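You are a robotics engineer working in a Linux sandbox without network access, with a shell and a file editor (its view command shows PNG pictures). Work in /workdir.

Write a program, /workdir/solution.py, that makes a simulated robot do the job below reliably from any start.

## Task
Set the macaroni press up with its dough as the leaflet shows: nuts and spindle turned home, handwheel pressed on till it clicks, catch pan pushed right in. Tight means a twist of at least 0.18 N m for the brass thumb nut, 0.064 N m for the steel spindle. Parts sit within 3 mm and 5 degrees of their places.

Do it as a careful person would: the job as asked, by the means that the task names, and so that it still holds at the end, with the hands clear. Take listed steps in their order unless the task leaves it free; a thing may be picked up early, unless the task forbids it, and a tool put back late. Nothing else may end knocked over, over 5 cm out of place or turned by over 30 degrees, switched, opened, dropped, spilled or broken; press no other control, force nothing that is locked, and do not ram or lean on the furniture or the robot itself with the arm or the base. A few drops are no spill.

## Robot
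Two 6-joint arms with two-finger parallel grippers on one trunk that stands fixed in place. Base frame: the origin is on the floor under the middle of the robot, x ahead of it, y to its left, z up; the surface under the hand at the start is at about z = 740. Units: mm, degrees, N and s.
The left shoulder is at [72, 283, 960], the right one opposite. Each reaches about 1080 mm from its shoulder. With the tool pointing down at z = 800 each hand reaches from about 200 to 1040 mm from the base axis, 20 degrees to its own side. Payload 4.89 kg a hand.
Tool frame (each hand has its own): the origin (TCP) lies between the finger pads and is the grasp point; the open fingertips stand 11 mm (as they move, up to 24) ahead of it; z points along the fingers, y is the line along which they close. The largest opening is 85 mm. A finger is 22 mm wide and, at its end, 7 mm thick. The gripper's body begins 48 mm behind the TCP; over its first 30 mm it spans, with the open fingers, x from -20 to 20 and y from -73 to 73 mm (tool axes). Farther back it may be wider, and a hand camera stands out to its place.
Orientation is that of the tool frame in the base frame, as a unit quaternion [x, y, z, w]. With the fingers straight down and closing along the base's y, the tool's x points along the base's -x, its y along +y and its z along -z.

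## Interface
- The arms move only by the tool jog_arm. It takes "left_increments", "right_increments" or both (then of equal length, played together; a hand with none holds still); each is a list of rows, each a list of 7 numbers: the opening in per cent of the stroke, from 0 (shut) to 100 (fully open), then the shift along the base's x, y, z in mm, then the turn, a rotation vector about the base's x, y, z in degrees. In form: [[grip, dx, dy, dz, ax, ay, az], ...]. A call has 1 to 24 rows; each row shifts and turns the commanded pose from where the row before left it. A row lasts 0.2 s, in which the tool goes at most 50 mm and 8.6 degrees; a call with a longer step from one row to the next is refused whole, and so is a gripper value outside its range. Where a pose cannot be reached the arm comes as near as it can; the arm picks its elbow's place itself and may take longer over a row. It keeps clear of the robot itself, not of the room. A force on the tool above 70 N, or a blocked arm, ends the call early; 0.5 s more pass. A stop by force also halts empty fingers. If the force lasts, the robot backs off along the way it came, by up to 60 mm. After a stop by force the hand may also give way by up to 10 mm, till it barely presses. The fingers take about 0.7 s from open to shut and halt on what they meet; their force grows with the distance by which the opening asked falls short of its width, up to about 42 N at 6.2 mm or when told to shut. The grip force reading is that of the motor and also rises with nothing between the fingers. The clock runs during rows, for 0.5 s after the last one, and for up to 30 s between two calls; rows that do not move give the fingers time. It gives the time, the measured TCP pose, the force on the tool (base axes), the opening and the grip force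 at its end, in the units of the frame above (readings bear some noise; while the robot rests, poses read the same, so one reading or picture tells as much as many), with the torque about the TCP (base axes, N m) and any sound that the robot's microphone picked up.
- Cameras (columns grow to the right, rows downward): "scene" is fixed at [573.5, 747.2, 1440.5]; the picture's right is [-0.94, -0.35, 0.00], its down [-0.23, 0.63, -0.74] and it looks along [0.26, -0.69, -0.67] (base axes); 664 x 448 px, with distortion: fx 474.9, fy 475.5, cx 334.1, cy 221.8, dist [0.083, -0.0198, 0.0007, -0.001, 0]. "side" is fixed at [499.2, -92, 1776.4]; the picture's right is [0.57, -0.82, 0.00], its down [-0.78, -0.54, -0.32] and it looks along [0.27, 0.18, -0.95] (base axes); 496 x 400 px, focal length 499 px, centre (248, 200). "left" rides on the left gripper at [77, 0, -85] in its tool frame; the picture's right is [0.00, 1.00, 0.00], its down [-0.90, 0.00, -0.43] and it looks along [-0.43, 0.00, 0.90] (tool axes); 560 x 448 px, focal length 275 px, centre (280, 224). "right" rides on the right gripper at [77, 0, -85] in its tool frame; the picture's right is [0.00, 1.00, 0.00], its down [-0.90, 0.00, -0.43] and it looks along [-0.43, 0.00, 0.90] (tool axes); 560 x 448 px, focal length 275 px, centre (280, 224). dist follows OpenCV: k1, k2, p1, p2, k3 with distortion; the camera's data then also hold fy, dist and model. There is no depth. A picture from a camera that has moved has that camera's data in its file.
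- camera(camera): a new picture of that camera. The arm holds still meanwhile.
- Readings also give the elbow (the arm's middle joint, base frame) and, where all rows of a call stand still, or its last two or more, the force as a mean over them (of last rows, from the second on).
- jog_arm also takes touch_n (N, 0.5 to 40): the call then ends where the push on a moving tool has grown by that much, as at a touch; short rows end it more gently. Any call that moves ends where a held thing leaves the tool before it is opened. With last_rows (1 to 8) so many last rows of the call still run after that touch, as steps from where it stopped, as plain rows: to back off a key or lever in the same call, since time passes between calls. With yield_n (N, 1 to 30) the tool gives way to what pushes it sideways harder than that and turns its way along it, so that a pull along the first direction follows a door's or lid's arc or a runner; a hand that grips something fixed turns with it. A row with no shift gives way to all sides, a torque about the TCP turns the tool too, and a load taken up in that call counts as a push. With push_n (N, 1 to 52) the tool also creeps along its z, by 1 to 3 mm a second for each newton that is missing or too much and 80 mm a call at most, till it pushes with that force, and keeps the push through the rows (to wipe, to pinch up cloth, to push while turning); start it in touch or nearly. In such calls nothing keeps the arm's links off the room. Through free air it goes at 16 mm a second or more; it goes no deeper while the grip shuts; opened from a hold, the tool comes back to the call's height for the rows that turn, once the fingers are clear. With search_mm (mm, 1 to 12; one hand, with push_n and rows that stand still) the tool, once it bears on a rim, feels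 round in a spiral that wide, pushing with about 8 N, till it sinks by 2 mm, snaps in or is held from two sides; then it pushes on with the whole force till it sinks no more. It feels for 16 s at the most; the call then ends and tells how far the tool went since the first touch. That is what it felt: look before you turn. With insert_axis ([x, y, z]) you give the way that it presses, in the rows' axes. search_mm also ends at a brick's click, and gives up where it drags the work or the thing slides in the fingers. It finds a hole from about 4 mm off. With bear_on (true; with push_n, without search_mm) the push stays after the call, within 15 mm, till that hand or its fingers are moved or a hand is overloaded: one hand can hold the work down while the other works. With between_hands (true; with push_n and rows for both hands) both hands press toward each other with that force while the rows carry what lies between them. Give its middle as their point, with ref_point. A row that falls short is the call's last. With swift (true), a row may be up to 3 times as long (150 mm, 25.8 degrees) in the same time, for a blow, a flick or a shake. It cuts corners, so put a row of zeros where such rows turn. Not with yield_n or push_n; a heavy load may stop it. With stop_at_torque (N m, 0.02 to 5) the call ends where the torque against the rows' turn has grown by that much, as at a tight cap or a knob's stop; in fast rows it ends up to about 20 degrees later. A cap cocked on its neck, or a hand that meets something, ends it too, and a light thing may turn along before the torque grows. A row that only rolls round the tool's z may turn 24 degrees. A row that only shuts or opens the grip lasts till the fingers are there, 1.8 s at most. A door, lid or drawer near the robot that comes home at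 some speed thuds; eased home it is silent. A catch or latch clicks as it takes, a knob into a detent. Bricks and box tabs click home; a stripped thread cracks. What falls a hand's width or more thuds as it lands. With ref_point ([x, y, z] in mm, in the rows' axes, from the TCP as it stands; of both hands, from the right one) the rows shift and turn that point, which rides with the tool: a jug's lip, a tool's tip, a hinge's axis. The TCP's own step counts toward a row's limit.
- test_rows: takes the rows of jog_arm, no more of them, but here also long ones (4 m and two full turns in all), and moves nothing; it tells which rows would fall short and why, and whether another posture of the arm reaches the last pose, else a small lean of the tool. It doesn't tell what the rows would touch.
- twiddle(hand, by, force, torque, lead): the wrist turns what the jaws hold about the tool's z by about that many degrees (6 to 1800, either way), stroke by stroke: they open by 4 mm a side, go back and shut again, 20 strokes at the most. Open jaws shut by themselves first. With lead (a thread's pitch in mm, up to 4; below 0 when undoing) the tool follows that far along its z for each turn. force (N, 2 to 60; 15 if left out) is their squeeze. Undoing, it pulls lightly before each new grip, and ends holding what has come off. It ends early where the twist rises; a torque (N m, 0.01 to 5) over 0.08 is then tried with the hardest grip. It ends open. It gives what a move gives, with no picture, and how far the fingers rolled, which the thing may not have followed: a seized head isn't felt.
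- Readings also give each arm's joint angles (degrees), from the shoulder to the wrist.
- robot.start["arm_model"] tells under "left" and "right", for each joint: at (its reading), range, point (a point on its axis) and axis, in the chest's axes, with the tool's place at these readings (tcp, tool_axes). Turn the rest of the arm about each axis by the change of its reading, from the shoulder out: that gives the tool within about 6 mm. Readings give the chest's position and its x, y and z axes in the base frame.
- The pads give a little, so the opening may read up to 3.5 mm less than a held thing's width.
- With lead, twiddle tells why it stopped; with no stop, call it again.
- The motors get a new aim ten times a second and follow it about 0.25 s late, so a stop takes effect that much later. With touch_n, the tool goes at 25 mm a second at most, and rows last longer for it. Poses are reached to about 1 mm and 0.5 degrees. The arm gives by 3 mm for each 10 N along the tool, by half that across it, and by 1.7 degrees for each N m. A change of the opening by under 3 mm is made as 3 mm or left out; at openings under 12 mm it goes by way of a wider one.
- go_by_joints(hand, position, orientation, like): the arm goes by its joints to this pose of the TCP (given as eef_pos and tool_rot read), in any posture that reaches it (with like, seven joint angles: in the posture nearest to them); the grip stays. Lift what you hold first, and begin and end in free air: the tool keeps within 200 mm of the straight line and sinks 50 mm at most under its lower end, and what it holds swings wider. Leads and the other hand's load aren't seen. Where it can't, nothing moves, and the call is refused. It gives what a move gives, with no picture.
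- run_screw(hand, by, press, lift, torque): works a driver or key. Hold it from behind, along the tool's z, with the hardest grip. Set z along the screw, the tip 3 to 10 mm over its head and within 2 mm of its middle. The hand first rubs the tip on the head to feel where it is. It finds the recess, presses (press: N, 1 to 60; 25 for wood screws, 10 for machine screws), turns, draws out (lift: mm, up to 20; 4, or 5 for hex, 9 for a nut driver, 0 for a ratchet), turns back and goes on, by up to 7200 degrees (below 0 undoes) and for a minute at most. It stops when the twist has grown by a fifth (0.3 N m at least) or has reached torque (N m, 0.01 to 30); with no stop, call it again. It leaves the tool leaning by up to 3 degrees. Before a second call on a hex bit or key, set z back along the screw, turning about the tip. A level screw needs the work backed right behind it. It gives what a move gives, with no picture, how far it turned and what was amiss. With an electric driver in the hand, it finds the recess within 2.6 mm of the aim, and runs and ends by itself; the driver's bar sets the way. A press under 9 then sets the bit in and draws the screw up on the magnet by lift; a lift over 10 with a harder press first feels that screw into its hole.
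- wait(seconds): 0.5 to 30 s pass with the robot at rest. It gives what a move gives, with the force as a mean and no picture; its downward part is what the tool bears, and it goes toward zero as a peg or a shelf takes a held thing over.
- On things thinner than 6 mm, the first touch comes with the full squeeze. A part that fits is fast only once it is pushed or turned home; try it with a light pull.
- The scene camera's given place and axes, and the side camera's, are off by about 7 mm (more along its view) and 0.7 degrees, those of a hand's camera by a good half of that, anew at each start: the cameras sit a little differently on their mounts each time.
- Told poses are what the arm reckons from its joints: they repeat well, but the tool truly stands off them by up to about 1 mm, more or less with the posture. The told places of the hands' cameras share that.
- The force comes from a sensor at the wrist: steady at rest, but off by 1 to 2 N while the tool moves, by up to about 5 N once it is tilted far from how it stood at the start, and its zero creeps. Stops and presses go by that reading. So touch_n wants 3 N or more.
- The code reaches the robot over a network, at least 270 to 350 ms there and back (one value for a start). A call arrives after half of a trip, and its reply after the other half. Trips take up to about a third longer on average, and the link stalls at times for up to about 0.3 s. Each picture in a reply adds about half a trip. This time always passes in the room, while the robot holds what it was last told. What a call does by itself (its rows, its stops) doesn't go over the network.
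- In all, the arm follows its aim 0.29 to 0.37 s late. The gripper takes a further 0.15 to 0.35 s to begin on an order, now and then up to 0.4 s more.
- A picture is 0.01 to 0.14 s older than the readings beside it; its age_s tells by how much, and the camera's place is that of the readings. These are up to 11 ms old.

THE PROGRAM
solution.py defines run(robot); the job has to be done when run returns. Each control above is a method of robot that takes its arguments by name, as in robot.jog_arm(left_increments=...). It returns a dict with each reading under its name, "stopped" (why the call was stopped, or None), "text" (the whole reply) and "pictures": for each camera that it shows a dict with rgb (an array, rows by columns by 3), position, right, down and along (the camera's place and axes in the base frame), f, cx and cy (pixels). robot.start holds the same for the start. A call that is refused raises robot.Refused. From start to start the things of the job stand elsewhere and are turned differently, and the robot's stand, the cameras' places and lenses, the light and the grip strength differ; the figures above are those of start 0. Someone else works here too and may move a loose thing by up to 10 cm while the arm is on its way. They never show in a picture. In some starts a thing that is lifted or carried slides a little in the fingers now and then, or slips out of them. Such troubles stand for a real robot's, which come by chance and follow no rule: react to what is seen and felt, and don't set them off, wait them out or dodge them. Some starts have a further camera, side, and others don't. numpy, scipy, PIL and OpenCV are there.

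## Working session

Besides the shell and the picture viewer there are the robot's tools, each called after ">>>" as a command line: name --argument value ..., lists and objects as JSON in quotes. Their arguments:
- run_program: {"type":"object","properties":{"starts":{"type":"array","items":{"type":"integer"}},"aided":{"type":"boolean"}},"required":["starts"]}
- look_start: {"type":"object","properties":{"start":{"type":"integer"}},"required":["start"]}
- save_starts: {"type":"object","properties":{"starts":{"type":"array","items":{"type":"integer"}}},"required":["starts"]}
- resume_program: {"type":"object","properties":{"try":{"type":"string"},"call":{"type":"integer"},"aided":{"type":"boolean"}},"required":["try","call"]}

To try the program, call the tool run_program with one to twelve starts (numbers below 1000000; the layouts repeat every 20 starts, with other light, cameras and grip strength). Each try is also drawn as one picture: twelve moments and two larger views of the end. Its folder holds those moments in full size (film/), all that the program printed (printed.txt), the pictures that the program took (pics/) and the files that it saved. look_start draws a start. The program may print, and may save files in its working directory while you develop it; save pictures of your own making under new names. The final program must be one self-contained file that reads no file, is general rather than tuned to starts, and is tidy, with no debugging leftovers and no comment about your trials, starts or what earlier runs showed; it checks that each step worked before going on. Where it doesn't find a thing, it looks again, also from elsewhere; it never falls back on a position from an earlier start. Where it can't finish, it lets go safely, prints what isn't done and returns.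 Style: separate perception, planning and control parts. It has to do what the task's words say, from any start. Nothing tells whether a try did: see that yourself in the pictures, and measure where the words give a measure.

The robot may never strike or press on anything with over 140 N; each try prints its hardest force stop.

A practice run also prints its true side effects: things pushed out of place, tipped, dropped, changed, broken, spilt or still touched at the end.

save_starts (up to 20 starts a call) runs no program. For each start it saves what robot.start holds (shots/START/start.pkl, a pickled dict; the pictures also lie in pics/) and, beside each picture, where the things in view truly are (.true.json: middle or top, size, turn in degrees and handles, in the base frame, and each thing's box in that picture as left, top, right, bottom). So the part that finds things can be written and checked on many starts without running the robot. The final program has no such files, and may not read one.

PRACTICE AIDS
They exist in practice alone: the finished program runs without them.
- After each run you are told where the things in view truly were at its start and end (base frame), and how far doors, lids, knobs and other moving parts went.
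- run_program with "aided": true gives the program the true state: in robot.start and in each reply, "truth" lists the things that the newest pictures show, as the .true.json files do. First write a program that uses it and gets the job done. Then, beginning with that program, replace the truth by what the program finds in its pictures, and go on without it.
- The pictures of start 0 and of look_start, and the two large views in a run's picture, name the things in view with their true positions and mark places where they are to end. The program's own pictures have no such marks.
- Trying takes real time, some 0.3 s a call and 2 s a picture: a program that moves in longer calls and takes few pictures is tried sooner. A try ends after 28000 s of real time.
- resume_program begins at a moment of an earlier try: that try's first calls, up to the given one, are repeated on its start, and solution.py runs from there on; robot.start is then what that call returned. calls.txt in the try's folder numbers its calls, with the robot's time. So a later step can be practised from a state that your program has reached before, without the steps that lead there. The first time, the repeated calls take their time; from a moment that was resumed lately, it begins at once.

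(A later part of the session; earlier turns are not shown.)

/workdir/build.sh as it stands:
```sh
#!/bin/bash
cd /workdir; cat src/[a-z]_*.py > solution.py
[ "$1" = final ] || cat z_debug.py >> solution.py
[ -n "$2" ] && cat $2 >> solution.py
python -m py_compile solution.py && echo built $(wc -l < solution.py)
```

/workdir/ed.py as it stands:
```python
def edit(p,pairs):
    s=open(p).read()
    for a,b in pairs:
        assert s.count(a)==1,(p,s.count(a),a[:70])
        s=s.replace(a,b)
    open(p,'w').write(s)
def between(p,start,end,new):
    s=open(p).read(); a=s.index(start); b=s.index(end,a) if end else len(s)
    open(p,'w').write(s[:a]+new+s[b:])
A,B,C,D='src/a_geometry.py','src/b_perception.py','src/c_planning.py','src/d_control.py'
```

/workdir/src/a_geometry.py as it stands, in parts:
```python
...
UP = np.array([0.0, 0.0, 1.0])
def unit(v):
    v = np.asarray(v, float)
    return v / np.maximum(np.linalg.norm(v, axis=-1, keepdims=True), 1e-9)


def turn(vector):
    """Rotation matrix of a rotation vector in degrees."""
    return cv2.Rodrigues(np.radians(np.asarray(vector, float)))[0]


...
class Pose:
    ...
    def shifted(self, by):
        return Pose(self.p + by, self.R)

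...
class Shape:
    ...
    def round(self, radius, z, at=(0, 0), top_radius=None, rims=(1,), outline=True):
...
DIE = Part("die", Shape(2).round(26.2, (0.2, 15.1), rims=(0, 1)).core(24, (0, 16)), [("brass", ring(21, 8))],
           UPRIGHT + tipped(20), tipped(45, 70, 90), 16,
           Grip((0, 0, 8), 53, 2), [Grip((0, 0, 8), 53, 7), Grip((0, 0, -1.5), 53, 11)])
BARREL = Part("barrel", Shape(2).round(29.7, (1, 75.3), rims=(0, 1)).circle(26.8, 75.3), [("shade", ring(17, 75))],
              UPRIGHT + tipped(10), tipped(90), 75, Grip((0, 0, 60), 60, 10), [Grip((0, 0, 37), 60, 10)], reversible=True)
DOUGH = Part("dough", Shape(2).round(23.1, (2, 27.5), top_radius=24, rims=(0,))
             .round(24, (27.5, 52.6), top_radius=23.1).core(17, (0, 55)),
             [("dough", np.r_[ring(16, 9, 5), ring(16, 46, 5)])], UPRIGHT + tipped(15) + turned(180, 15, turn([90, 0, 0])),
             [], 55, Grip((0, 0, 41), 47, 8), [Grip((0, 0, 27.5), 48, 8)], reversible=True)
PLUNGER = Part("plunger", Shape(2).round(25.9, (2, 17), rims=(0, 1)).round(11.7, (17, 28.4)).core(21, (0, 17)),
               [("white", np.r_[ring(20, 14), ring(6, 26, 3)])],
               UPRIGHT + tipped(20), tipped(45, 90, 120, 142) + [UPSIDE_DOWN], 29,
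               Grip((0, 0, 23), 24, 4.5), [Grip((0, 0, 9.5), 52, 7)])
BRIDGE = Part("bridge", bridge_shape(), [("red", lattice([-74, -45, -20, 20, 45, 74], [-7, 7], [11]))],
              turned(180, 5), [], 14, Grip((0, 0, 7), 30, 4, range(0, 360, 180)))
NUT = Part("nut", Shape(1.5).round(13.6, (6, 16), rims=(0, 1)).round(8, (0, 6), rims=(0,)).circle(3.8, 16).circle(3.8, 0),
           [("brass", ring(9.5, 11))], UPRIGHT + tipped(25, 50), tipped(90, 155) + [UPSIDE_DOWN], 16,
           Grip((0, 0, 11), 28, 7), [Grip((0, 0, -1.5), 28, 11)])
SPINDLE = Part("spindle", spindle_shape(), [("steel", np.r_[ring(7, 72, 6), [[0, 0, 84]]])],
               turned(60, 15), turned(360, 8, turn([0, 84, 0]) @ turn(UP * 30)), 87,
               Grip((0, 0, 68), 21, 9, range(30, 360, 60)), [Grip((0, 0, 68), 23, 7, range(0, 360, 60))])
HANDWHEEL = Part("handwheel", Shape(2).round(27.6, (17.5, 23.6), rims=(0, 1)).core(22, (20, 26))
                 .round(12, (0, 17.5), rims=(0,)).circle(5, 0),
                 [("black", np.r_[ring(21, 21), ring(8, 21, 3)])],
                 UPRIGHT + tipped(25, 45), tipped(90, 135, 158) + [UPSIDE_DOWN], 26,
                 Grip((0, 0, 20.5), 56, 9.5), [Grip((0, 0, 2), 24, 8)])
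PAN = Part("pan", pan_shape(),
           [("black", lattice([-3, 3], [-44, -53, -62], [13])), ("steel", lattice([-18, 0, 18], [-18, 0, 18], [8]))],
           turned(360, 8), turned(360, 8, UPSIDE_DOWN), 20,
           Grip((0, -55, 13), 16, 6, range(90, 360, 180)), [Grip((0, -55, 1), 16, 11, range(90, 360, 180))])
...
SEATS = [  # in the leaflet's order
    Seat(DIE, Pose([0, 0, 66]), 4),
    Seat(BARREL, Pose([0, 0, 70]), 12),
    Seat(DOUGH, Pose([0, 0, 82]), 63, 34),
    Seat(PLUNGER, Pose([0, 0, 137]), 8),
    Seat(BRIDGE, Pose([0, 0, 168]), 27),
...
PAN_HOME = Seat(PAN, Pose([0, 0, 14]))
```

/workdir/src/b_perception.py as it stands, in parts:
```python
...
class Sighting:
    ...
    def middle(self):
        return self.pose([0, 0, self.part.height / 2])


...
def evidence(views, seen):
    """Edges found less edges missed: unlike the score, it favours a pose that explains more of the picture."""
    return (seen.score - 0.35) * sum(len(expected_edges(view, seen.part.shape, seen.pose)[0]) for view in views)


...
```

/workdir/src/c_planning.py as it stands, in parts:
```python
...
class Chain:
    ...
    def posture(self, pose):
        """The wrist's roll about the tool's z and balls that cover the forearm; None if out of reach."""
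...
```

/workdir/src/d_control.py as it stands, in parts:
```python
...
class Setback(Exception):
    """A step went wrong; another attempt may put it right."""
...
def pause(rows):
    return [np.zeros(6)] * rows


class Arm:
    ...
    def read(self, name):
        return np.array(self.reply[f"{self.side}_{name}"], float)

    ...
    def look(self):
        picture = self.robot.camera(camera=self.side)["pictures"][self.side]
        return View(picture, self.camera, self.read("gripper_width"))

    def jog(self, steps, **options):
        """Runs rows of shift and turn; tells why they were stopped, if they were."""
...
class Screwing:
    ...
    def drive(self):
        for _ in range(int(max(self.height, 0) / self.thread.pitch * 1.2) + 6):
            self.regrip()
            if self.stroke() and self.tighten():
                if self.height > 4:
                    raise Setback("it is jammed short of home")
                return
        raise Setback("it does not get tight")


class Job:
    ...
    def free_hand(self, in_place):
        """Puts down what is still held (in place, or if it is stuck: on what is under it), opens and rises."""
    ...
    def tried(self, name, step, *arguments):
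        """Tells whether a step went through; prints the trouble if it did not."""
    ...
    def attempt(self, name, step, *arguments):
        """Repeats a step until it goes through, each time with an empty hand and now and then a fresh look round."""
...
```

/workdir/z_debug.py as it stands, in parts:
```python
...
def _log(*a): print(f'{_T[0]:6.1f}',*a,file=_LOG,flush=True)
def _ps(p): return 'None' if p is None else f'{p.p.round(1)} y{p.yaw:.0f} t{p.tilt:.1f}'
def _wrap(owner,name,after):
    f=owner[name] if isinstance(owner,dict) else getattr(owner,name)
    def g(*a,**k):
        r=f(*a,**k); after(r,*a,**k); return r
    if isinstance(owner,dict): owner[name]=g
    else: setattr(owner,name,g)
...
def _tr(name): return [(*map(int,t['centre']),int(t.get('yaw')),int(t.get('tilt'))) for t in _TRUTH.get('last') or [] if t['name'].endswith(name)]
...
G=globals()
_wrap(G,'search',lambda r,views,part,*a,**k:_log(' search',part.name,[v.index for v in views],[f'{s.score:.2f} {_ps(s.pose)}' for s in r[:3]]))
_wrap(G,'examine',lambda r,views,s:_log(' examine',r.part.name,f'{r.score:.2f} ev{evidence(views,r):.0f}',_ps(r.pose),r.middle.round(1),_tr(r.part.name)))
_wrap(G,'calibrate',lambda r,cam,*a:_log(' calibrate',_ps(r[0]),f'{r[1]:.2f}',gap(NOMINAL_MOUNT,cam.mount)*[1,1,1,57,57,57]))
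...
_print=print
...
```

```bash
cd /workdir && cat > e1.py <<'E'
from ed import *
edit(D,[('''                if self.height > 4:
                    raise Setback("it is jammed short of home")''','''                if abs(self.height) > 3.5:
                    raise Setback("it is tight, but not at the end of its thread")''')])
edit('z_debug.py',[("""_wrap(G,'search',lambda r,views,part,*a,**k:_log(' search',""","""_wrap(G,'search',lambda r,views,part,*a,**k:len(views)!=2 and _log(' search',"""),
("""_wrap(G,'examine',lambda r,views,s:_log(' examine',r.part.name,f'{r.score:.2f} ev{evidence(views,r):.0f}',_ps(r.pose),r.middle.round(1),_tr(r.part.name)))""",
"""_wrap(G,'recognise',lambda r,views,part,c:_log(' recognise',part.name,[v.index for v in views],r and f'{r.score:.2f} ev{evidence(views,r):.0f} t{r.pose.tilt:.0f} {r.middle.round(1)}',_tr(part.name)))""")])
E
python e1.py
cat > x_drop.py <<'E'

def _assemble(self):
    self.attempt("right side", self.get_to_know, self.right, [BRIDGE, NUT, SPINDLE, HANDWHEEL])
    self.attempt("left side", self.get_to_know, self.left, [DIE, BARREL, DOUGH, PLUNGER, PAN])
    rng=np.random.default_rng(int(abs(self.scene.stand.p[0])*1000))
    by={s.part.name:s for s in [*SEATS,PAN_HOME]}
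    for name in _PLAN:
        seat=by[name]
        for cycle in range(_CYCLES+1):
            if _T[0]>_LIMIT: return
            t0=_T[0]
            if not self.tried('TEST',self.attempt,name,self.fetch,seat):
                _print('RESULT',name,cycle,'FAILED'); _log('RESULT',name,cycle,'FAILED'); self.tried('x',self.free_hand,True); break
            arm=self.busy; arm.look()
            _log('RESULT',name,cycle,f'{_T[0]-t0:.0f}s',_tr(name))
            if cycle==_CYCLES:
                self.tried('x',self.free_hand,False); break
            R=turn(unit([*rng.normal(size=2),0])*rng.uniform(0,_TILT)) @ arm.pose.R
            self.tried('drop',arm.glide,arm.pose.shifted(UP*rng.uniform(70,170)),30)
            if arm.chain.posture(Pose(arm.pose.p,R)): self.tried('drop',arm.glide,Pose(arm.pose.p,R),30)
            arm.opening=arm.read('gripper_width')+8; arm.jog(pause(1))
            _log('DROP',name,_ps(arm.pose))
            self.free_hand(False)
Job.assemble=_assemble
_CYCLES,_LIMIT,_TILT=2,1100,50
_PLAN=['nut','handwheel','plunger','spindle','pan','die','barrel','bridge','dough']
E
./build.sh debug x_drop.py; python t20.py 2>&1 | tail -25
```

```text
built 1845
 9 die 0.03>0.73| bar 0.01/14>0.05(4s)| dou 0.90/43 [grip27.5 lean 45 down 0.44 87mm tilt0 tool45 low740](3s)| plu 0.00>0.04| bri 0.23>0.08| nut 0.15>0.05| nut 0.08>0.05| spi 0.00>0.00| han 0.34/23 [grip20.5 lean 15 down 0.50 60mm tilt0 tool15 low749]| 
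10 die 0.03>0.72| bar 0.00>0.04| dou 0.90/49 [grip27.5 lean 45 down 0.42 110mm tilt0 tool45 low740](3s)| plu 0.00>0.03| bri 0.12/7>0.07| nut 0.10>0.05| nut 0.08>0.05| spi 0.00>0.00| han 0.01>0.00| 
11 die 0.03>0.72| bar 0.00>0.04| dou 0.84/42 [grip27.5 lean 45 down 0.41 78mm tilt0 tool45 low740](3s)| plu 0.00>0.03| bri 0.19>0.07| nut 0.09>0.05| nut 0.42/20>0.03(3s)| spi 0.00>0.00| han 0.00>0.00| 
die180 2.56/45 [grip-1.5 lean -135 down 2.01 27mm tilt85 tool50 low740](16s)
die90 0.94/15 [grip8 lean 75 down 0.78 28mm tilt30 tool45 low740](3s)
barrel90 0.80/45 [grip37 lean -45 down 0.43 40mm tilt0 tool45 low740](3s)
plunger142 1.55/39 [grip9.5 lean 105 down 1.13 26mm tilt65 tool40 low740](2s)
plunger90 0.94/15 [grip9.5 lean 75 down 0.78 29mm tilt30 tool45 low740]
plunger180 2.18/60 [grip9.5 lean 120 down 1.70 28mm tilt65 tool55 low740](4s)
nut0180 2.89/52 [grip-1.5 lean 128 down 2.29 10mm tilt85 tool43 low741](10s)
nut090 0.98/15 [grip11 lean 75 down 0.83 9mm tilt50 tool25 low740](3s)
spindle84 1.23/39 [grip68 lean 45 down 0.25 315mm tilt0 tool45 low749]
handwheel180 2.25/52 [grip2 lean -128 down 1.60 15mm tilt65 tool63 low740](5s)
pan180 2.25/60 [grip1 lean 120 down 1.37 72mm tilt65 tool55 low740]
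die180 2.59/45 [grip-1.5 lean 135 down 2.48 277mm tilt85 tool50 low740](18s)
die90 0.96/15 [grip8 lean 75 down 1.18 280mm tilt30 tool45 low740](4s)
barrel90 0.81/45 [grip60 lean 45 down 0.67 161mm tilt0 tool45 low749](3s)
plunger142 1.44/37 [grip9.5 lean 105 down 1.53 281mm tilt65 tool40 low740](2s)
plunger90 0.96/15 [grip9.5 lean 75 down 1.18 280mm tilt30 tool45 low740]
plunger180 2.20/60 [grip9.5 lean 120 down 2.14 279mm tilt65 tool55 low740](4s)
nut0180 3.03/52 [grip-1.5 lean 128 down 2.46 91mm tilt85 tool43 low741](11s)
nut090 3.18/30/s10 [grip11 lean 90 down 1.07 93mm tilt50 tool40 low740](10s)
spindle84 4.67/9 [grip68 lean -75 down 1.16 180mm tilt0 tool75 low749](3s)
handwheel180 2.40/52 [grip2 lean -128 down 1.74 90mm tilt65 tool63 low740](7s)
pan180 16.55/15/s10 [grip1 lean -165 down 3.40 285mm tilt180 tool15 low740]
```

```bash
cd /workdir && sed -i 's/    for name in _PLAN:/    for name in np.roll(_PLAN,-rng.integers(len(_PLAN))):/' x_drop.py && sed -i "s/^_CYCLES.*/_CYCLES,_LIMIT,_TILT=2,900,50/; s/^_PLAN.*/_PLAN=['nut','handwheel','die','spindle','plunger','barrel','nut','pan','bridge','spindle']/" x_drop.py && ./build.sh debug x_drop.py
```

```text
built 1845
```

>>> run_program --starts '[120,122,125,126,129,131,132,134]' --aided true

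```text
start 120: the program ran to its end; ended at 1312 s after 557 calls; force stops 0; side effects: press bridge was dropped, not set down; press dish was dropped, not set down; press spindle was dropped, not set down; picture: runs/027_start120/film.png
truly, at the start (base frame, mm): red press stand middle [702.0, 12.0, 837.0], turned -82.0 degrees; brass macaroni die middle [622.0, 345.0, 757.0], turned 104.0 degrees; steel barrel middle [848.0, 215.0, 786.0], turned -46.0 degrees; pasta dough middle [698.0, 353.0, 776.0], turned -169.0 degrees; white plunger middle [612.0, 240.0, 761.0], turned 141.0 degrees; red press bridge middle [640.0, -209.0, 756.0], turned -88.0 degrees; steel catch pan middle [797.0, 312.0, 759.0], turned -90.0 degrees; brass thumb nut middle [729.0, -139.0, 757.0], turned -78.0 degrees; brass thumb nut middle [739.0, -235.0, 757.0], turned -106.0 degrees; steel spindle middle [811.0, -260.0, 792.0], turned -88.0 degrees; black handwheel middle [863.0, -163.0, 757.0], turned 84.0 degrees; fittings board middle [730.0, -207.0, 759.0], turned -88.0 degrees; dough board middle [740.0, 260.0, 744.0], turned -90.0 degrees; red napkin middle [719.0, -509.0, 758.0], its own corners [[714.0, -594.0, 741.0], [632.0, -475.0, 741.0], [662.0, -463.0, 741.0], [818.0, -476.0, 741.0]], 29% lying open
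truly, at the end (base frame, mm): red press stand middle [702.0, 12.0, 837.0], turned -82.0 degrees; brass macaroni die middle [622.0, 345.0, 757.0], turned 104.0 degrees; steel barrel middle [848.0, 215.0, 786.0], turned -46.0 degrees; pasta dough middle [698.0, 353.0, 776.0], turned -169.0 degrees; white plunger middle [612.0, 240.0, 761.0], turned 141.0 degrees; red press bridge middle [555.0, -209.0, 752.0], turned -180.0 degrees; steel catch pan middle [733.0, 253.0, 759.0], turned -90.0 degrees; brass thumb nut middle [729.0, -137.0, 757.0], turned -77.0 degrees; brass thumb nut middle [740.0, -232.0, 757.0], turned -106.0 degrees; steel spindle middle [789.0, -266.0, 792.0], turned -31.0 degrees; black handwheel middle [864.0, -162.0, 757.0], turned 81.0 degrees; red napkin middle [719.0, -509.0, 758.0], its own corners [[714.0, -594.0, 741.0], [632.0, -475.0, 741.0], [662.0, -463.0, 741.0], [818.0, -476.0, 741.0]], 29% lying open; blue t-shirt middle [748.0, 604.0, 784.0], its own corners (two of the hem, then the upper outer ends) [[859.0, 608.0, 743.0], [745.0, 605.0, 741.0], [848.0, 675.0, 741.0], [823.0, 545.0, 741.0]], the middle of its top edge [625.0, 636.0, 743.0], 12% lying open
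spindle: stopped in row 4 (right hand): the arm was blocked (forearm on something outside); the commanded pose is now the measured one
spindle: stopped in row 4 (right hand): the arm was blocked; the commanded pose is now the measured one
spindle: stopped in row 4 (right hand): the arm was blocked; the commanded pose is now the measured one
spindle: it is not where it was
spindle: it is not where it was
spindle: it is not where it was
spindle: it is not where it was
spindle: it is not where it was
spindle: it is not where it was
spindle: it is not to be seen
spindle: it is not to be seen
spindle: stopped in row 5 (right hand): the arm was blocked; the commanded pose is now the measured one
spindle: stopped in row 4 (right hand): the arm was blocked (forearm on something outside); the commanded pose is now the measured one
spindle: stopped in row 5 (right hand): the arm was blocked; the commanded pose is now the measured one

start 122: the program ran to its end; ended at 928 s after 391 calls; force stops 0; side effects: none; picture: runs/027_start122/film.png
truly, at the start (base frame, mm): red press stand middle [683.0, -131.0, 837.0], turned -164.0 degrees; brass macaroni die middle [592.0, 73.0, 757.0], turned -154.0 degrees; steel barrel middle [791.0, 34.0, 786.0], turned -137.0 degrees; pasta dough middle [649.0, 177.0, 776.0], turned -48.0 degrees; white plunger middle [701.0, 64.0, 763.0], turned -86.0 degrees; red press bridge middle [580.0, -352.0, 756.0], turned 87.0 degrees; steel catch pan middle [764.0, 200.0, 759.0], turned -101.0 degrees; brass thumb nut middle [677.0, -273.0, 757.0], turned -127.0 degrees; brass thumb nut middle [667.0, -424.0, 757.0], turned 137.0 degrees; steel spindle middle [759.0, -413.0, 792.0], turned -89.0 degrees; black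 handwheel middle [777.0, -342.0, 762.0], turned 97.0 degrees; fittings board middle [677.0, -360.0, 759.0], turned -89.0 degrees; dough board middle [696.0, 108.0, 744.0], turned -86.0 degrees; red napkin middle [669.0, -658.0, 758.0], its own corners [[664.0, -743.0, 741.0], [583.0, -625.0, 741.0], [612.0, -613.0, 741.0], [769.0, -625.0, 741.0]], 29% lying open; blue t-shirt middle [697.0, 455.0, 784.0], its own corners (two of the hem, then the upper outer ends) [[809.0, 458.0, 743.0], [695.0, 455.0, 741.0], [797.0, 526.0, 741.0], [773.0, 395.0, 741.0]], the middle of its top edge [574.0, 486.0, 743.0], 12% lying open
truly, at the end (base frame, mm): red press stand middle [683.0, -131.0, 837.0], turned -164.0 degrees; brass macaroni die middle [592.0, 73.0, 757.0], turned -154.0 degrees; steel barrel middle [791.0, 34.0, 786.0], turned -137.0 degrees; pasta dough middle [649.0, 177.0, 776.0], turned -48.0 degrees; white plunger middle [707.0, 57.0, 763.0], turned -88.0 degrees; red press bridge middle [577.0, -350.0, 756.0], turned 87.0 degrees; steel catch pan middle [764.0, 200.0, 759.0], turned -101.0 degrees; brass thumb nut middle [674.0, -271.0, 757.0], turned -127.0 degrees; brass thumb nut middle [664.0, -421.0, 757.0], turned 137.0 degrees; steel spindle middle [803.0, -340.0, 749.0], turned -177.0 degrees; black handwheel middle [739.0, -309.0, 762.0], turned 148.0 degrees; blue t-shirt middle [697.0, 455.0, 784.0], its own corners (two of the hem, then the upper outer ends) [[809.0, 458.0, 743.0], [695.0, 455.0, 741.0], [797.0, 526.0, 741.0], [773.0, 395.0, 741.0]], the middle of its top edge [574.0, 486.0, 743.0], 12% lying open; fittings board middle [674.0, -358.0, 759.0], turned -88.0 degrees; red napkin middle [669.0, -658.0, 758.0], its own corners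 [[664.0, -743.0, 741.0], [583.0, -625.0, 741.0], [612.0, -613.0, 741.0], [769.0, -625.0, 741.0]], 29% lying open
spindle: stopped in row 5 (right hand): the arm was blocked; the commanded pose is now the measured one
spindle: stopped in row 3 (right hand): the arm was blocked; the commanded pose is now the measured one
spindle: stopped in row 4 (right hand): the arm was blocked; the commanded pose is now the measured one
spindle: the fingers missed it
spindle: stopped in row 1 (right hand): the held thing left the tool; the commanded pose is now the measured one
spindle: the fingers missed it
spindle: stopped in row 4 (right hand): the held thing left the tool; the commanded pose is now the measured one
spindle: it is not where it was
spindle: the fingers missed it
spindle: stopped in row 20 (right hand): the arm was blocked; the commanded pose is now the measured one
spindle: stopped in row 5 (right hand): the arm was blocked (forearm on something outside); the commanded pose is now the measured one
spindle: stopped in row 3 (right hand): the arm was blocked (forearm on something outside); the commanded pose is now the measured one
spindle: stopped in row 3 (right hand): the arm was blocked; the commanded pose is now the measured one
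spindle: stopped in row 3 (right hand): the arm was blocked; the commanded pose is now the measured one
spindle: there is no room to take it
spindle: stopped in row 5 (right hand): the arm was blocked (forearm on something outside); the commanded pose is now the measured one
spindle: stopped in row 4 (right hand): the arm was blocked; the commanded pose is now the measured one
spindle: it is not where it was
spindle: it is not where it was
TEST: spindle: given up
RESULT spindle 1 FAILED

start 125: the program ran to its end; ended at 938 s after 354 calls; force stops 0; side effects: none; picture: runs/027_start125/film.png
truly, at the start (base frame, mm): red press stand middle [678.0, 22.0, 837.0], turned 173.0 degrees; brass macaroni die middle [510.0, 188.0, 755.0], turned -119.0 degrees; steel barrel middle [744.0, 217.0, 786.0], turned 134.0 degrees; pasta dough middle [541.0, 414.0, 764.0], turned 2.0 degrees; white plunger middle [638.0, 214.0, 763.0], turned -90.0 degrees; red press bridge middle [536.0, -168.0, 756.0], turned -79.0 degrees; steel catch pan middle [673.0, 363.0, 757.0], turned -103.0 degrees; brass thumb nut middle [631.0, -141.0, 757.0], turned -176.0 degrees; brass thumb nut middle [599.0, -296.0, 757.0], turned -27.0 degrees; steel spindle middle [718.0, -279.0, 792.0], turned -94.0 degrees; black handwheel middle [763.0, -171.0, 762.0], turned -63.0 degrees; dough board middle [636.0, 259.0, 744.0], turned -90.0 degrees; fittings board middle [641.0, -219.0, 759.0], turned -94.0 degrees; press leaflet middle [919.0, 244.0, 873.0], turned -87.0 degrees; sauce ramekin middle [738.0, -263.0, 1450.0], turned -90.0 degrees; blue t-shirt middle [648.0, 604.0, 784.0], its own corners (two of the hem, then the upper outer ends) [[759.0, 608.0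, 743.0], [645.0, 605.0, 741.0], [748.0, 675.0, 741.0], [723.0, 545.0, 741.0]], the middle of its top edge [525.0, 636.0, 743.0], 12% lying open
truly, at the end (base frame, mm): red press stand middle [678.0, 22.0, 837.0], turned 173.0 degrees; brass macaroni die middle [510.0, 188.0, 755.0], turned -119.0 degrees; steel barrel middle [744.0, 217.0, 786.0], turned 134.0 degrees; pasta dough middle [541.0, 414.0, 764.0], turned 2.0 degrees; white plunger middle [638.0, 214.0, 763.0], turned -90.0 degrees; red press bridge middle [536.0, -168.0, 756.0], turned -79.0 degrees; steel catch pan middle [673.0, 363.0, 757.0], turned -103.0 degrees; brass thumb nut middle [631.0, -141.0, 757.0], turned -176.0 degrees; brass thumb nut middle [597.0, -294.0, 757.0], turned -24.0 degrees; steel spindle middle [626.0, -407.0, 749.0], turned -180.0 degrees; black handwheel middle [763.0, -171.0, 762.0], turned -63.0 degrees; red napkin middle [619.0, -509.0, 757.0], its own corners [[614.0, -594.0, 741.0], [532.0, -476.0, 741.0], [560.0, -464.0, 741.0], [725.0, -480.0, 741.0]], 30% lying open; blue t-shirt middle [648.0, 604.0, 784.0], its own corners (two of the hem, then the upper outer ends) [[759.0, 608.0, 743.0], [645.0, 605.0, 741.0], [748.0, 675.0, 741.0], [723.0, 545.0, 741.0]], the middle of its top edge [525.0, 636.0, 743.0], 12% lying open; dough board middle [636.0, 259.0, 744.0], turned -90.0 degrees; fittings board middle [641.0, -219.0, 759.0], turned -94.0 degrees
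spindle: it is not where it was
spindle: it is not where it was
spindle: it is not where it was
spindle: it is not where it was
spindle: it is not where it was
spindle: it is not where it was
spindle: there is no room to take it
spindle: stopped in row 18 (right hand): the arm was blocked; the commanded pose is now the measured one
spindle: stopped in row 3 (right hand): the arm was blocked (forearm on something outside); the commanded pose is now the measured one
spindle: stopped in row 4 (right hand): the arm was blocked (forearm on something outside); the commanded pose is now the measured one
spindle: it is not where it was
spindle: it is not where it was
spindle: it is not where it was
spindle: it is not where it was
spindle: it is not where it was
spindle: it is not where it was
TEST: spindle: given up
RESULT spindle 1 FAILED

start 126: the program ran to its end; ended at 912 s after 362 calls; force stops 0; side effects: press nut1 was dropped, not set down; press bridge was dropped, not set down; picture: runs/027_start126/film.png
truly, at the start (base frame, mm): red press stand middle [638.0, -129.0, 837.0], turned 177.0 degrees; brass macaroni die middle [521.0, 73.0, 757.0], turned 28.0 degrees; steel barrel middle [756.0, 32.0, 784.0], turned 26.0 degrees; pasta dough middle [522.0, 266.0, 764.0], turned -155.0 degrees; white plunger middle [636.0, 35.0, 763.0], turned -75.0 degrees; red press bridge middle [548.0, -369.0, 756.0], turned -82.0 degrees; steel catch pan middle [744.0, 206.0, 759.0], turned 3.0 degrees; brass thumb nut middle [631.0, -276.0, 757.0], turned -16.0 degrees; brass thumb nut middle [627.0, -399.0, 757.0], turned -82.0 degrees; steel spindle middle [723.0, -401.0, 792.0], turned -82.0 degrees; black handwheel middle [736.0, -326.0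, 762.0], turned 145.0 degrees; fittings board middle [637.0, -357.0, 759.0], turned -82.0 degrees; dough board middle [640.0, 110.0, 744.0], turned -90.0 degrees; blue t-shirt middle [648.0, 454.0, 784.0], its own corners (two of the hem, then the upper outer ends) [[759.0, 458.0, 743.0], [645.0, 455.0, 741.0], [748.0, 525.0, 741.0], [723.0, 395.0, 741.0]], the middle of its top edge [525.0, 486.0, 743.0], 12% lying open; press leaflet middle [916.0, 84.0, 873.0], turned -89.0 degrees; pasta basket middle [775.0, 289.0, 1472.0], turned -90.0 degrees
truly, at the end (base frame, mm): red press stand middle [638.0, -129.0, 837.0], turned 177.0 degrees; brass macaroni die middle [521.0, 73.0, 757.0], turned 28.0 degrees; steel barrel middle [754.0, 29.0, 784.0], turned 27.0 degrees; pasta dough middle [522.0, 266.0, 764.0], turned -155.0 degrees; white plunger middle [636.0, 35.0, 763.0], turned -75.0 degrees; red press bridge middle [555.0, -378.0, 756.0], turned -84.0 degrees; steel catch pan middle [781.0, 88.0, 756.0], turned 8.0 degrees; brass thumb nut middle [450.0, -232.0, 748.0], turned -16.0 degrees; brass thumb nut middle [847.0, -766.0, 748.0], turned 160.0 degrees; steel spindle middle [723.0, -401.0, 792.0], turned -82.0 degrees; black handwheel middle [736.0, -326.0, 762.0], turned 145.0 degrees; blue t-shirt middle [648.0, 454.0, 784.0], its own corners (two of the hem, then the upper outer ends) [[759.0, 458.0, 743.0], [645.0, 455.0, 741.0], [748.0, 525.0, 741.0], [723.0, 395.0, 741.0]], the middle of its top edge [525.0, 486.0, 743.0], 12% lying open; fittings board middle [637.0, -357.0, 759.0], turned -82.0 degrees; red napkin middle [619.0, -659.0, 758.0], its own corners [[614.0, -744.0, 741.0], [532.0, -625.0, 741.0], [562.0, -614.0, 741.0], [719.0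, -626.0, 741.0]], 29% lying open
nut: it is not where it was
pan: there is no room to take it
pan: there is no room to take it
pan: there is no room to take it
pan: there is no room to take it
pan: there is no room to take it
pan: there is no room to take it
pan: there is no room to take it
pan: there is no room to take it
pan: there is no room to take it
pan: there is no room to take it
pan: there is no room to take it
pan: there is no room to take it
pan: there is no room to take it
pan: there is no room to take it
TEST: pan: given up
RESULT pan 2 FAILED

start 129: the program ran to its end; ended at 907 s after 392 calls; force stops 0; side effects: press die was dropped, not set down; press nut0 was dropped, not set down; press wheel was dropped, not set down; press spindle was dropped, not set down; picture: runs/027_start129/film.png
truly, at the start (base frame, mm): red press stand middle [640.0, 25.0, 837.0], turned -90.0 degrees; brass macaroni die middle [551.0, 278.0, 757.0], turned 141.0 degrees; steel barrel middle [754.0, 173.0, 783.0], turned -163.0 degrees; pasta dough middle [560.0, 412.0, 764.0], turned 155.0 degrees; white plunger middle [642.0, 215.0, 763.0], turned -90.0 degrees; red press bridge middle [521.0, -180.0, 756.0], turned 126.0 degrees; steel catch pan middle [723.0, 330.0, 759.0], turned -73.0 degrees; brass thumb nut middle [692.0, -222.0, 757.0], turned -152.0 degrees; brass thumb nut middle [628.0, -303.0, 757.0], turned 0.0 degrees; steel spindle middle [723.0, -273.0, 792.0], turned -87.0 degrees; black handwheel middle [772.0, -154.0, 758.0], turned 32.0 degrees; fittings board middle [640.0, -222.0, 759.0], turned -87.0 degrees; dough board middle [640.0, 260.0, 744.0], turned -90.0 degrees; red napkin middle [619.0, -509.0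, 758.0], its own corners [[614.0, -594.0, 741.0], [532.0, -475.0, 741.0], [562.0, -463.0, 741.0], [718.0, -476.0, 741.0]], 29% lying open; press leaflet middle [919.0, 187.0, 873.0], turned -93.0 degrees; blue t-shirt middle [648.0, 604.0, 784.0], its own corners (two of the hem, then the upper outer ends) [[759.0, 608.0, 743.0], [645.0, 605.0, 741.0], [748.0, 675.0, 741.0], [723.0, 545.0, 741.0]], the middle of its top edge [525.0, 636.0, 743.0], 12% lying open
truly, at the end (base frame, mm): red press stand middle [640.0, 25.0, 837.0], turned -90.0 degrees; brass macaroni die middle [466.0, 195.0, 748.0], turned 56.0 degrees; steel barrel middle [754.0, 173.0, 783.0], turned -163.0 degrees; pasta dough middle [560.0, 412.0, 764.0], turned 155.0 degrees; white plunger middle [642.0, 215.0, 763.0], turned -90.0 degrees; red press bridge middle [521.0, -180.0, 756.0], turned 126.0 degrees; steel catch pan middle [723.0, 330.0, 759.0], turned -73.0 degrees; brass thumb nut middle [779.0, -394.0, 748.0], turned -168.0 degrees; brass thumb nut middle [628.0, -301.0, 757.0], turned 1.0 degrees; steel spindle middle [722.0, -312.0, 755.0], turned -123.0 degrees; black handwheel middle [795.0, -85.0, 753.0], turned -154.0 degrees; red napkin middle [619.0, -509.0, 758.0], its own corners [[614.0, -594.0, 741.0], [532.0, -475.0, 741.0], [562.0, -463.0, 741.0], [718.0, -476.0, 741.0]], 29% lying open; blue t-shirt middle [648.0, 604.0, 784.0], its own corners (two of the hem, then the upper outer ends) [[759.0, 608.0, 743.0], [645.0, 605.0, 741.0], [748.0, 675.0, 741.0], [723.0, 545.0, 741.0]], the middle of its top edge [525.0, 636.0, 743.0], 12% lying open; dough board middle [640.0, 260.0, 744.0], turned -90.0 degrees; fittings board middle [640.0, -220.0, 759.0], turned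 -86.0 degrees
die: it is not where it was
die: stopped in row 5 (left hand): the held thing left the tool; the commanded pose is now the measured one

start 131: the program ran to its end; ended at 1290 s after 518 calls; force stops 0; side effects: press dish was dropped, not set down; press bridge was dropped, not set down; press spindle was dropped, not set down; picture: runs/027_start131/film.png
truly, at the start (base frame, mm): red press stand middle [681.0, -29.0, 837.0], turned 168.0 degrees; brass macaroni die middle [587.0, 138.0, 757.0], turned 140.0 degrees; steel barrel middle [775.0, 165.0, 786.0], turned -90.0 degrees; pasta dough middle [599.0, 366.0, 764.0], turned 5.0 degrees; white plunger middle [693.0, 142.0, 763.0], turned -143.0 degrees; red press bridge middle [598.0, -253.0, 756.0], turned -93.0 degrees; steel catch pan middle [747.0, 262.0, 759.0], turned -90.0 degrees; brass thumb nut middle [718.0, -205.0, 757.0], turned 70.0 degrees; brass thumb nut middle [685.0, -362.0, 750.0], turned -115.0 degrees; steel spindle middle [764.0, -317.0, 792.0], turned -93.0 degrees; black handwheel middle [808.0, -228.0, 762.0], turned 166.0 degrees; dough board middle [690.0, 210.0, 744.0], turned -90.0 degrees; fittings board middle [688.0, -257.0, 759.0], turned -93.0 degrees; blue t-shirt middle [698.0, 554.0, 784.0], its own corners (two of the hem, then the upper outer ends) [[809.0, 558.0, 743.0], [695.0, 555.0, 741.0], [798.0, 625.0, 741.0], [773.0, 495.0, 741.0]], the middle of its top edge [575.0, 586.0, 743.0], 12% lying open; red napkin middle [669.0, -559.0, 758.0], its own corners [[664.0, -644.0, 741.0], [582.0, -525.0, 741.0], [612.0, -513.0, 741.0], [768.0, -526.0, 741.0]], 29% lying open; press leaflet middle [951.0, 131.0, 873.0],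 turned -88.0 degrees
truly, at the end (base frame, mm): red press stand middle [681.0, -29.0, 837.0], turned 168.0 degrees; brass macaroni die middle [587.0, 138.0, 757.0], turned 140.0 degrees; steel barrel middle [775.0, 164.0, 786.0], turned -90.0 degrees; pasta dough middle [599.0, 366.0, 764.0], turned 5.0 degrees; white plunger middle [691.0, 129.0, 763.0], turned -139.0 degrees; red press bridge middle [524.0, -225.0, 753.0], turned -180.0 degrees; steel catch pan middle [645.0, 254.0, 759.0], turned 120.0 degrees; brass thumb nut middle [719.0, -204.0, 757.0], turned 70.0 degrees; brass thumb nut middle [685.0, -361.0, 750.0], turned -115.0 degrees; steel spindle middle [752.0, -357.0, 766.0], turned 64.0 degrees; black handwheel middle [809.0, -227.0, 762.0], turned 166.0 degrees; blue t-shirt middle [698.0, 554.0, 784.0], its own corners (two of the hem, then the upper outer ends) [[809.0, 558.0, 743.0], [695.0, 555.0, 741.0], [798.0, 625.0, 741.0], [773.0, 495.0, 741.0]], the middle of its top edge [575.0, 586.0, 743.0], 12% lying open; red napkin middle [669.0, -559.0, 758.0], its own corners [[664.0, -644.0, 741.0], [582.0, -525.0, 741.0], [612.0, -513.0, 741.0], [768.0, -526.0, 741.0]], 29% lying open; fittings board middle [688.0, -256.0, 759.0], turned -92.0 degrees; dough board middle [690.0, 210.0, 744.0], turned -90.0 degrees
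pan: there is no room to take it
pan: there is no room to take it
pan: the fingers met something
spindle: stopped in row 4 (right hand): the arm was blocked (forearm on something outside); the commanded pose is now the measured one
spindle: it is not where it was
spindle: it is not where it was
spindle: it is not where it was
spindle: it is not where it was
spindle: it is not to be seen
spindle: it is not where it was
spindle: it is not where it was
spindle: it is not where it was
spindle: it is not where it was
spindle: it is not where it was
spindle: it is not where it was
spindle: it is not where it was
spindle: it is not where it was
TEST: spindle: given up
RESULT spindle 1 FAILED

start 132: the program ran to its end; ended at 1415 s after 570 calls; force stops 0; side effects: press nut1 was dropped, not set down; press nut0 was dropped, not set down; press bridge was dropped, not set down; press dish was dropped, not set down; press spindle was dropped, not set down; picture: runs/027_start132/film.png
truly, at the start (base frame, mm): red press stand middle [650.0, -37.0, 837.0], turned -158.0 degrees; brass macaroni die middle [615.0, 170.0, 757.0], turned -75.0 degrees; steel barrel middle [781.0, 166.0, 786.0], turned -145.0 degrees; pasta dough middle [578.0, 263.0, 776.0], turned -168.0 degrees; white plunger middle [690.0, 152.0, 763.0], turned -3.0 degrees; red press bridge middle [562.0, -208.0, 756.0], turned 9.0 degrees; steel catch pan middle [742.0, 307.0, 759.0], turned -109.0 degrees; brass thumb nut middle [709.0, -234.0, 757.0], turned -28.0 degrees; brass thumb nut middle [661.0, -341.0, 757.0], turned 111.0 degrees; steel spindle middle [762.0, -325.0, 792.0], turned -91.0 degrees; black handwheel middle [792.0, -242.0, 762.0], turned 13.0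 degrees; dough board middle [686.0, 230.0, 744.0], turned -89.0 degrees; fittings board middle [684.0, -268.0, 759.0], turned -91.0 degrees
truly, at the end (base frame, mm): red press stand middle [650.0, -37.0, 837.0], turned -158.0 degrees; brass macaroni die middle [615.0, 170.0, 757.0], turned -75.0 degrees; steel barrel middle [781.0, 166.0, 786.0], turned -145.0 degrees; pasta dough middle [578.0, 263.0, 776.0], turned -168.0 degrees; white plunger middle [690.0, 152.0, 763.0], turned -3.0 degrees; red press bridge middle [510.0, -290.0, 752.0], turned 1.0 degrees; steel catch pan middle [657.0, 378.0, 750.0], turned -90.0 degrees; brass thumb nut middle [747.0, -602.0, 753.0], turned -88.0 degrees; brass thumb nut middle [749.0, -453.0, 748.0], turned 114.0 degrees; steel spindle middle [750.0, -321.0, 785.0], turned 13.0 degrees; black handwheel middle [794.0, -240.0, 762.0], turned 14.0 degrees; blue t-shirt middle [698.0, 554.0, 784.0], its own corners (two of the hem, then the upper outer ends) [[809.0, 558.0, 743.0], [695.0, 555.0, 741.0], [798.0, 625.0, 741.0], [773.0, 495.0, 741.0]], the middle of its top edge [575.0, 586.0, 743.0], 12% lying open; red napkin middle [669.0, -561.0, 756.0], its own corners [[663.0, -644.0, 741.0], [581.0, -526.0, 741.0], [609.0, -512.0, 741.0], [778.0, -537.0, 741.0]], 29% lying open; fittings board middle [686.0, -266.0, 759.0], turned -91.0 degrees; dough board middle [686.0, 230.0, 744.0], turned -89.0 degrees
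nut: stopped in row 23 (right hand): the arm was blocked; the commanded pose is now the measured one
nut: stopped in row 3 (right hand): the arm was blocked (forearm on something outside); the commanded pose is now the measured one
nut: stopped in row 2 (right hand): the arm was blocked; the commanded pose is now the measured one
nut: it is not where it was
spindle: it was moved
spindle: it was moved
spindle: it was moved
spindle: it was moved
spindle: it was moved
spindle: it was moved
spindle: it was moved
spindle: it was moved
spindle: there is no room to take it
spindle: it is not where it was
spindle: it is not where it was
spindle: it is not where it was
spindle: it is not where it was
spindle: it is not where it was
TEST: spindle: given up
RESULT spindle 1 FAILED

start 134: the program ran to its end; ended at 1716 s after 738 calls; force stops 0; side effects: press bridge was dropped, not set down; press dish was dropped, not set down; press plunger was dropped, not set down; press barrel was dropped, not set down; press nut0 was dropped, not set down; picture: runs/027_start134/film.png
truly, at the start (base frame, mm): red press stand middle [644.0, 62.0, 837.0], turned -22.0 degrees; brass macaroni die middle [599.0, 246.0, 757.0], turned 163.0 degrees; steel barrel middle [802.0, 242.0, 786.0], turned -128.0 degrees; pasta dough middle [539.0, 453.0, 764.0], turned -146.0 degrees; white plunger middle [661.0, 368.0, 763.0], turned 60.0 degrees; red press bridge middle [600.0, -160.0, 756.0], turned -90.0 degrees; steel catch pan middle [782.0, 374.0, 759.0], turned -55.0 degrees; brass thumb nut middle [707.0, -97.0, 757.0], turned -120.0 degrees; brass thumb nut middle [616.0, -289.0, 748.0], turned -48.0 degrees; steel spindle middle [770.0, -215.0,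 792.0], turned -90.0 degrees; black handwheel middle [801.0, -140.0, 762.0], turned -79.0 degrees; blue t-shirt middle [698.0, 654.0, 784.0], its own corners (two of the hem, then the upper outer ends) [[809.0, 658.0, 743.0], [695.0, 655.0, 741.0], [798.0, 725.0, 741.0], [773.0, 595.0, 741.0]], the middle of its top edge [575.0, 686.0, 743.0], 12% lying open; dough board middle [690.0, 310.0, 744.0], turned -90.0 degrees; fittings board middle [690.0, -160.0, 759.0], turned -90.0 degrees; press leaflet middle [957.0, 276.0, 873.0], turned -90.0 degrees
truly, at the end (base frame, mm): red press stand middle [644.0, 62.0, 837.0], turned -22.0 degrees; brass macaroni die middle [599.0, 246.0, 757.0], turned 163.0 degrees; steel barrel middle [706.0, 266.0, 786.0], turned -60.0 degrees; pasta dough middle [539.0, 453.0, 764.0], turned -146.0 degrees; white plunger middle [672.0, 472.0, 754.0], turned 82.0 degrees; red press bridge middle [525.0, -213.0, 753.0], turned -179.0 degrees; steel catch pan middle [487.0, 309.0, 750.0], turned -30.0 degrees; brass thumb nut middle [465.0, -82.0, 748.0], turned 38.0 degrees; brass thumb nut middle [559.0, -66.0, 753.0], turned -8.0 degrees; steel spindle middle [741.0, -165.0, 758.0], turned -132.0 degrees; black handwheel middle [801.0, -140.0, 762.0], turned -79.0 degrees; red napkin middle [669.0, -459.0, 758.0], its own corners [[664.0, -544.0, 741.0], [582.0, -425.0, 741.0], [612.0, -413.0, 741.0], [768.0, -426.0, 741.0]], 29% lying open; dough board middle [690.0, 310.0, 744.0], turned -90.0 degrees; blue t-shirt middle [698.0, 654.0, 784.0], its own corners (two of the hem, then the upper outer ends) [[809.0, 658.0, 743.0], [695.0, 655.0, 741.0], [798.0, 725.0, 741.0], [773.0, 595.0, 741.0]], the middle of its top edge [575.0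, 686.0, 743.0], 12% lying open
nut: it is not where it was
spindle: it is not where it was
spindle: it is not where it was
spindle: it is not where it was
spindle: it is not where it was
spindle: it is not where it was
spindle: it is not where it was
spindle: it is not where it was
spindle: it is not where it was
spindle: it is not where it was
spindle: it is not where it was
spindle: it is not where it was
spindle: it is not where it was
spindle: it is not where it was
spindle: it is not where it was
TEST: spindle: given up
RESULT spindle 1 FAILED
```

```bash
cd /workdir; for d in runs/027_*; do echo -n "${d: -3}: "; grep -E "RESULT" $d/log.txt | awk '$4>0{printf "%s:%s ", $3,$5}'; echo; done; for d in runs/027_*; do grep -E "recognise" $d/log.txt | sed "s/^/${d: -3}/; s/  */ /g"; done > /tmp/rec.txt; wc -l /tmp/rec.txt; grep spindle /tmp/rec.txt | grep -v ", 0)\]" | awk '{print}' | cut -c1-130 | head -70
```

```text
120: pan:31s pan:31s bridge:31s bridge:24s spindle:223s spindle:661s 
122: spindle:FAILED 
125: spindle:FAILED 
126: nut:133s nut:38s pan:39s pan:FAILED 
129: nut:26s nut:27s handwheel:68s handwheel:129s die:24s die:124s spindle:73s 
131: pan:36s pan:117s bridge:23s bridge:23s spindle:FAILED 
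132: nut:111s nut:110s pan:32s pan:32s bridge:30s bridge:31s spindle:FAILED 
134: plunger:24s plunger:24s barrel:22s barrel:31s nut:37s nut:68s pan:32s pan:34s bridge:26s bridge:27s spindle:FAILED 
299 /tmp/rec.txt
120 395.3 recognise spindle [49, 50] None [(803, -185, 758, 11, 86)]
120 395.3 recognise spindle [49, 50] 0.47 ev49 t82 [ 804.9 -183.4 753.8] [(803, -185, 758, 11, 86)]
120 403.6 recognise spindle [51, 52] 0.52 ev70 t91 [ 804.7 -185.4 758.3] [(803, -185, 758, 11, 86)]
120 459.2 recognise spindle [55, 56] None [(798, -315, 753, -2, 95)]
120 459.2 recognise spindle [55, 56] None [(798, -315, 753, -2, 95)]
120 510.8 recognise spindle [64, 65] 0.53 ev74 t84 [ 805.4 -317.7 746.2] [(798, -315, 753, -2, 95)]
120 557.4 recognise spindle [68, 69] 0.61 ev102 t8 [ 801.6 -265.7 792.1] [(799, -267, 792, 119, 12)]
120 634.4 recognise spindle [76, 77] None [(797, -344, 749, 44, 86)]
120 634.4 recognise spindle [76, 77] None [(797, -344, 749, 44, 86)]
120 728.8 recognise spindle [92, 93] None [(797, -344, 749, 44, 86)]
120 728.8 recognise spindle [92, 93] None [(797, -344, 749, 44, 86)]
120 802.5 recognise spindle [104, 105] None [(797, -344, 749, 44, 86)]
120 802.5 recognise spindle [104, 105] None [(797, -344, 749, 44, 86)]
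120 856.2 recognise spindle [113, 114] None [(797, -344, 749, 44, 86)]
120 856.2 recognise spindle [113, 114] None [(797, -344, 749, 44, 86)]
120 928.4 recognise spindle [125, 126] None [(797, -344, 749, 44, 86)]
120 928.4 recognise spindle [125, 126] None [(797, -344, 749, 44, 86)]
1201189.4 recognise spindle [172, 173] 0.54 ev81 t88 [ 799.7 -345. 747.7] [(797, -344, 749, 44, 86)]
122 127.0 recognise spindle [17, 18] 0.60 ev106 t82 [ 764.3 -482.6 755.8] [(763, -483, 754, -11, 79)]
122 134.3 recognise spindle [19, 20] 0.54 ev80 t81 [ 769.9 -483.3 749.9] [(763, -483, 754, -11, 79)]
122 192.3 recognise spindle [23, 24] 0.44 ev39 t83 [ 800.6 -394.4 757.1] [(801, -429, 755, -163, 96)]
122 199.6 recognise spindle [25, 26] 0.44 ev39 t81 [ 789.8 -409.4 748.8] [(801, -429, 755, -163, 96)]
122 233.9 recognise spindle [28, 29] None [(802, -429, 754, 170, 96)]
122 233.9 recognise spindle [28, 29] 0.69 ev137 t93 [ 804.2 -428.8 752.2] [(802, -429, 754, 170, 96)]
122 274.7 recognise spindle [32, 33] None [(800, -417, 755, -146, 98)]
122 274.7 recognise spindle [32, 33] 0.52 ev71 t93 [ 803.5 -416.7 750.2] [(800, -417, 755, -146, 98)]
122 282.5 recognise spindle [34, 35] 0.44 ev39 t74 [ 802.5 -414.9 754.9] [(800, -417, 755, -146, 98)]
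122 336.1 recognise spindle [40, 41] 0.66 ev127 t91 [ 798.3 -408.6 750.4] [(795, -409, 755, -149, 98)]
122 371.5 recognise spindle [43, 44] 0.64 ev124 t88 [ 800.7 -405.7 749.1] [(797, -406, 754, -145, 97)]
122 424.1 recognise spindle [49, 50] None [(791, -404, 755, -129, 99)]
122 424.1 recognise spindle [49, 50] None [(791, -404, 755, -129, 99)]
122 478.9 recognise spindle [58, 59] 0.62 ev112 t88 [ 793.9 -403.9 747.9] [(791, -404, 755, -129, 99)]
122 518.3 recognise spindle [62, 63] 0.44 ev40 t87 [ 797.3 -418.6 758.4] [(815, -445, 749, -1, 86)]
122 525.5 recognise spindle [64, 65] 0.63 ev116 t84 [ 817.7 -445.4 753.2] [(815, -445, 749, -1, 86)]
122 532.6 recognise spindle [66, 67] 0.64 ev123 t92 [ 818.8 -446.8 751.6] [(815, -445, 749, -1, 86)]
122 576.7 recognise spindle [70, 71] None [(766, -462, 753, 123, 95)]
122 576.7 recognise spindle [70, 71] 0.72 ev158 t96 [ 767.2 -461.8 755.1] [(766, -462, 753, 123, 95)]
122 585.4 recognise spindle [72, 73] 0.44 ev38 t87 [ 740. -459.3 745.7] [(766, -462, 753, 123, 95)]
122 647.5 recognise spindle [78, 79] 0.50 ev64 t81 [ 768.5 -466.4 748. ] [(768, -465, 749, 87, 86)]
122 655.0 recognise spindle [80, 81] 0.56 ev91 t90 [ 772. -468.6 748.5] [(768, -465, 749, 87, 86)]
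122 725.0 recognise spindle [83, 84] 0.48 ev53 t89 [ 798. -351.4 750. ] [(799, -363, 754, -31, 97)]
122 732.6 recognise spindle [85, 86] 0.47 ev51 t87 [ 807.8 -365.8 743.3] [(799, -363, 754, -31, 97)]
122 750.6 recognise spindle [87, 88] 0.54 ev79 t85 [ 808.2 -365.8 744. ] [(799, -363, 754, -31, 97)]
122 803.2 recognise spindle [91, 92] 0.43 ev31 t87 [ 799.7 -354.2 747.5] [(803, -340, 749, -177, 85)]
122 810.5 recognise spindle [93, 94] 0.49 ev47 t11 [ 794.8 -353.8 784.4] [(803, -340, 749, -177, 85)]
122 818.0 recognise spindle [95, 96] 0.54 ev77 t87 [ 803.4 -388.5 747.6] [(803, -340, 749, -177, 85)]
122 832.3 recognise spindle [97, 98] 0.44 ev40 t81 [ 797. -321.8 764.2] [(803, -340, 749, -177, 85)]
122 839.9 recognise spindle [99, 100] 0.55 ev86 t80 [ 802.8 -386.8 749.2] [(803, -340, 749, -177, 85)]
122 847.7 recognise spindle [101, 102] 0.47 ev41 t8 [ 795.4 -361.4 782.8] [(803, -340, 749, -177, 85)]
125 127.2 recognise spindle [17, 18] None [(612, -307, 756, 146, 97)]
125 127.2 recognise spindle [17, 18] None [(612, -307, 756, 146, 97)]
125 187.9 recognise spindle [26, 27] None [(612, -307, 756, 146, 97)]
125 187.9 recognise spindle [26, 27] 0.46 ev24 t0 [1010.7 88.6 783.5] [(612, -307, 756, 146, 97)]
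125 198.9 recognise spindle [28, 29] 0.51 ev28 t172 [1064.9 111.9 780.2] [(612, -307, 756, 146, 97)]
125 207.0 recognise spindle [30, 31] None [(612, -307, 756, 146, 97)]
125 207.0 recognise spindle [30, 31] 0.56 ev37 t81 [1235.8 227.2 748.4] [(612, -307, 756, 146, 97)]
125 246.1 recognise spindle [35, 36] None [(612, -307, 756, 146, 97)]
125 246.1 recognise spindle [35, 36] 0.44 ev21 t0 [1087.9 316.6 792.5] [(612, -307, 756, 146, 97)]
125 257.5 recognise spindle [37, 38] 0.57 ev40 t0 [1127.7 301.4 792.5] [(612, -307, 756, 146, 97)]
125 265.2 recognise spindle [39, 40] None [(612, -307, 756, 146, 97)]
125 265.2 recognise spindle [39, 40] 0.46 ev31 t80 [1223. 244. 763.9] [(612, -307, 756, 146, 97)]
125 283.2 recognise spindle [41, 42] 0.46 ev28 t71 [1244.3 210.3 762.4] [(612, -307, 756, 146, 97)]
125 291.7 recognise spindle [43, 44] None [(612, -307, 756, 146, 97)]
125 291.7 recognise spindle [43, 44] 0.60 ev28 t0 [1210. 317.2 783.5] [(612, -307, 756, 146, 97)]
125 303.1 recognise spindle [45, 46] None [(612, -307, 756, 146, 97)]
125 303.1 recognise spindle [45, 46] 0.48 ev29 t0 [1145.5 297.8 783.5] [(612, -307, 756, 146, 97)]
125 340.7 recognise spindle [50, 51] None [(612, -307, 756, 146, 97)]
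125 340.7 recognise spindle [50, 51] None [(612, -307, 756, 146, 97)]
125 440.8 recognise spindle [66, 67] None [(612, -307, 756, 146, 97)]
125 440.8 recognise spindle [66, 67] None [(612, -307, 756, 146, 97)]
```

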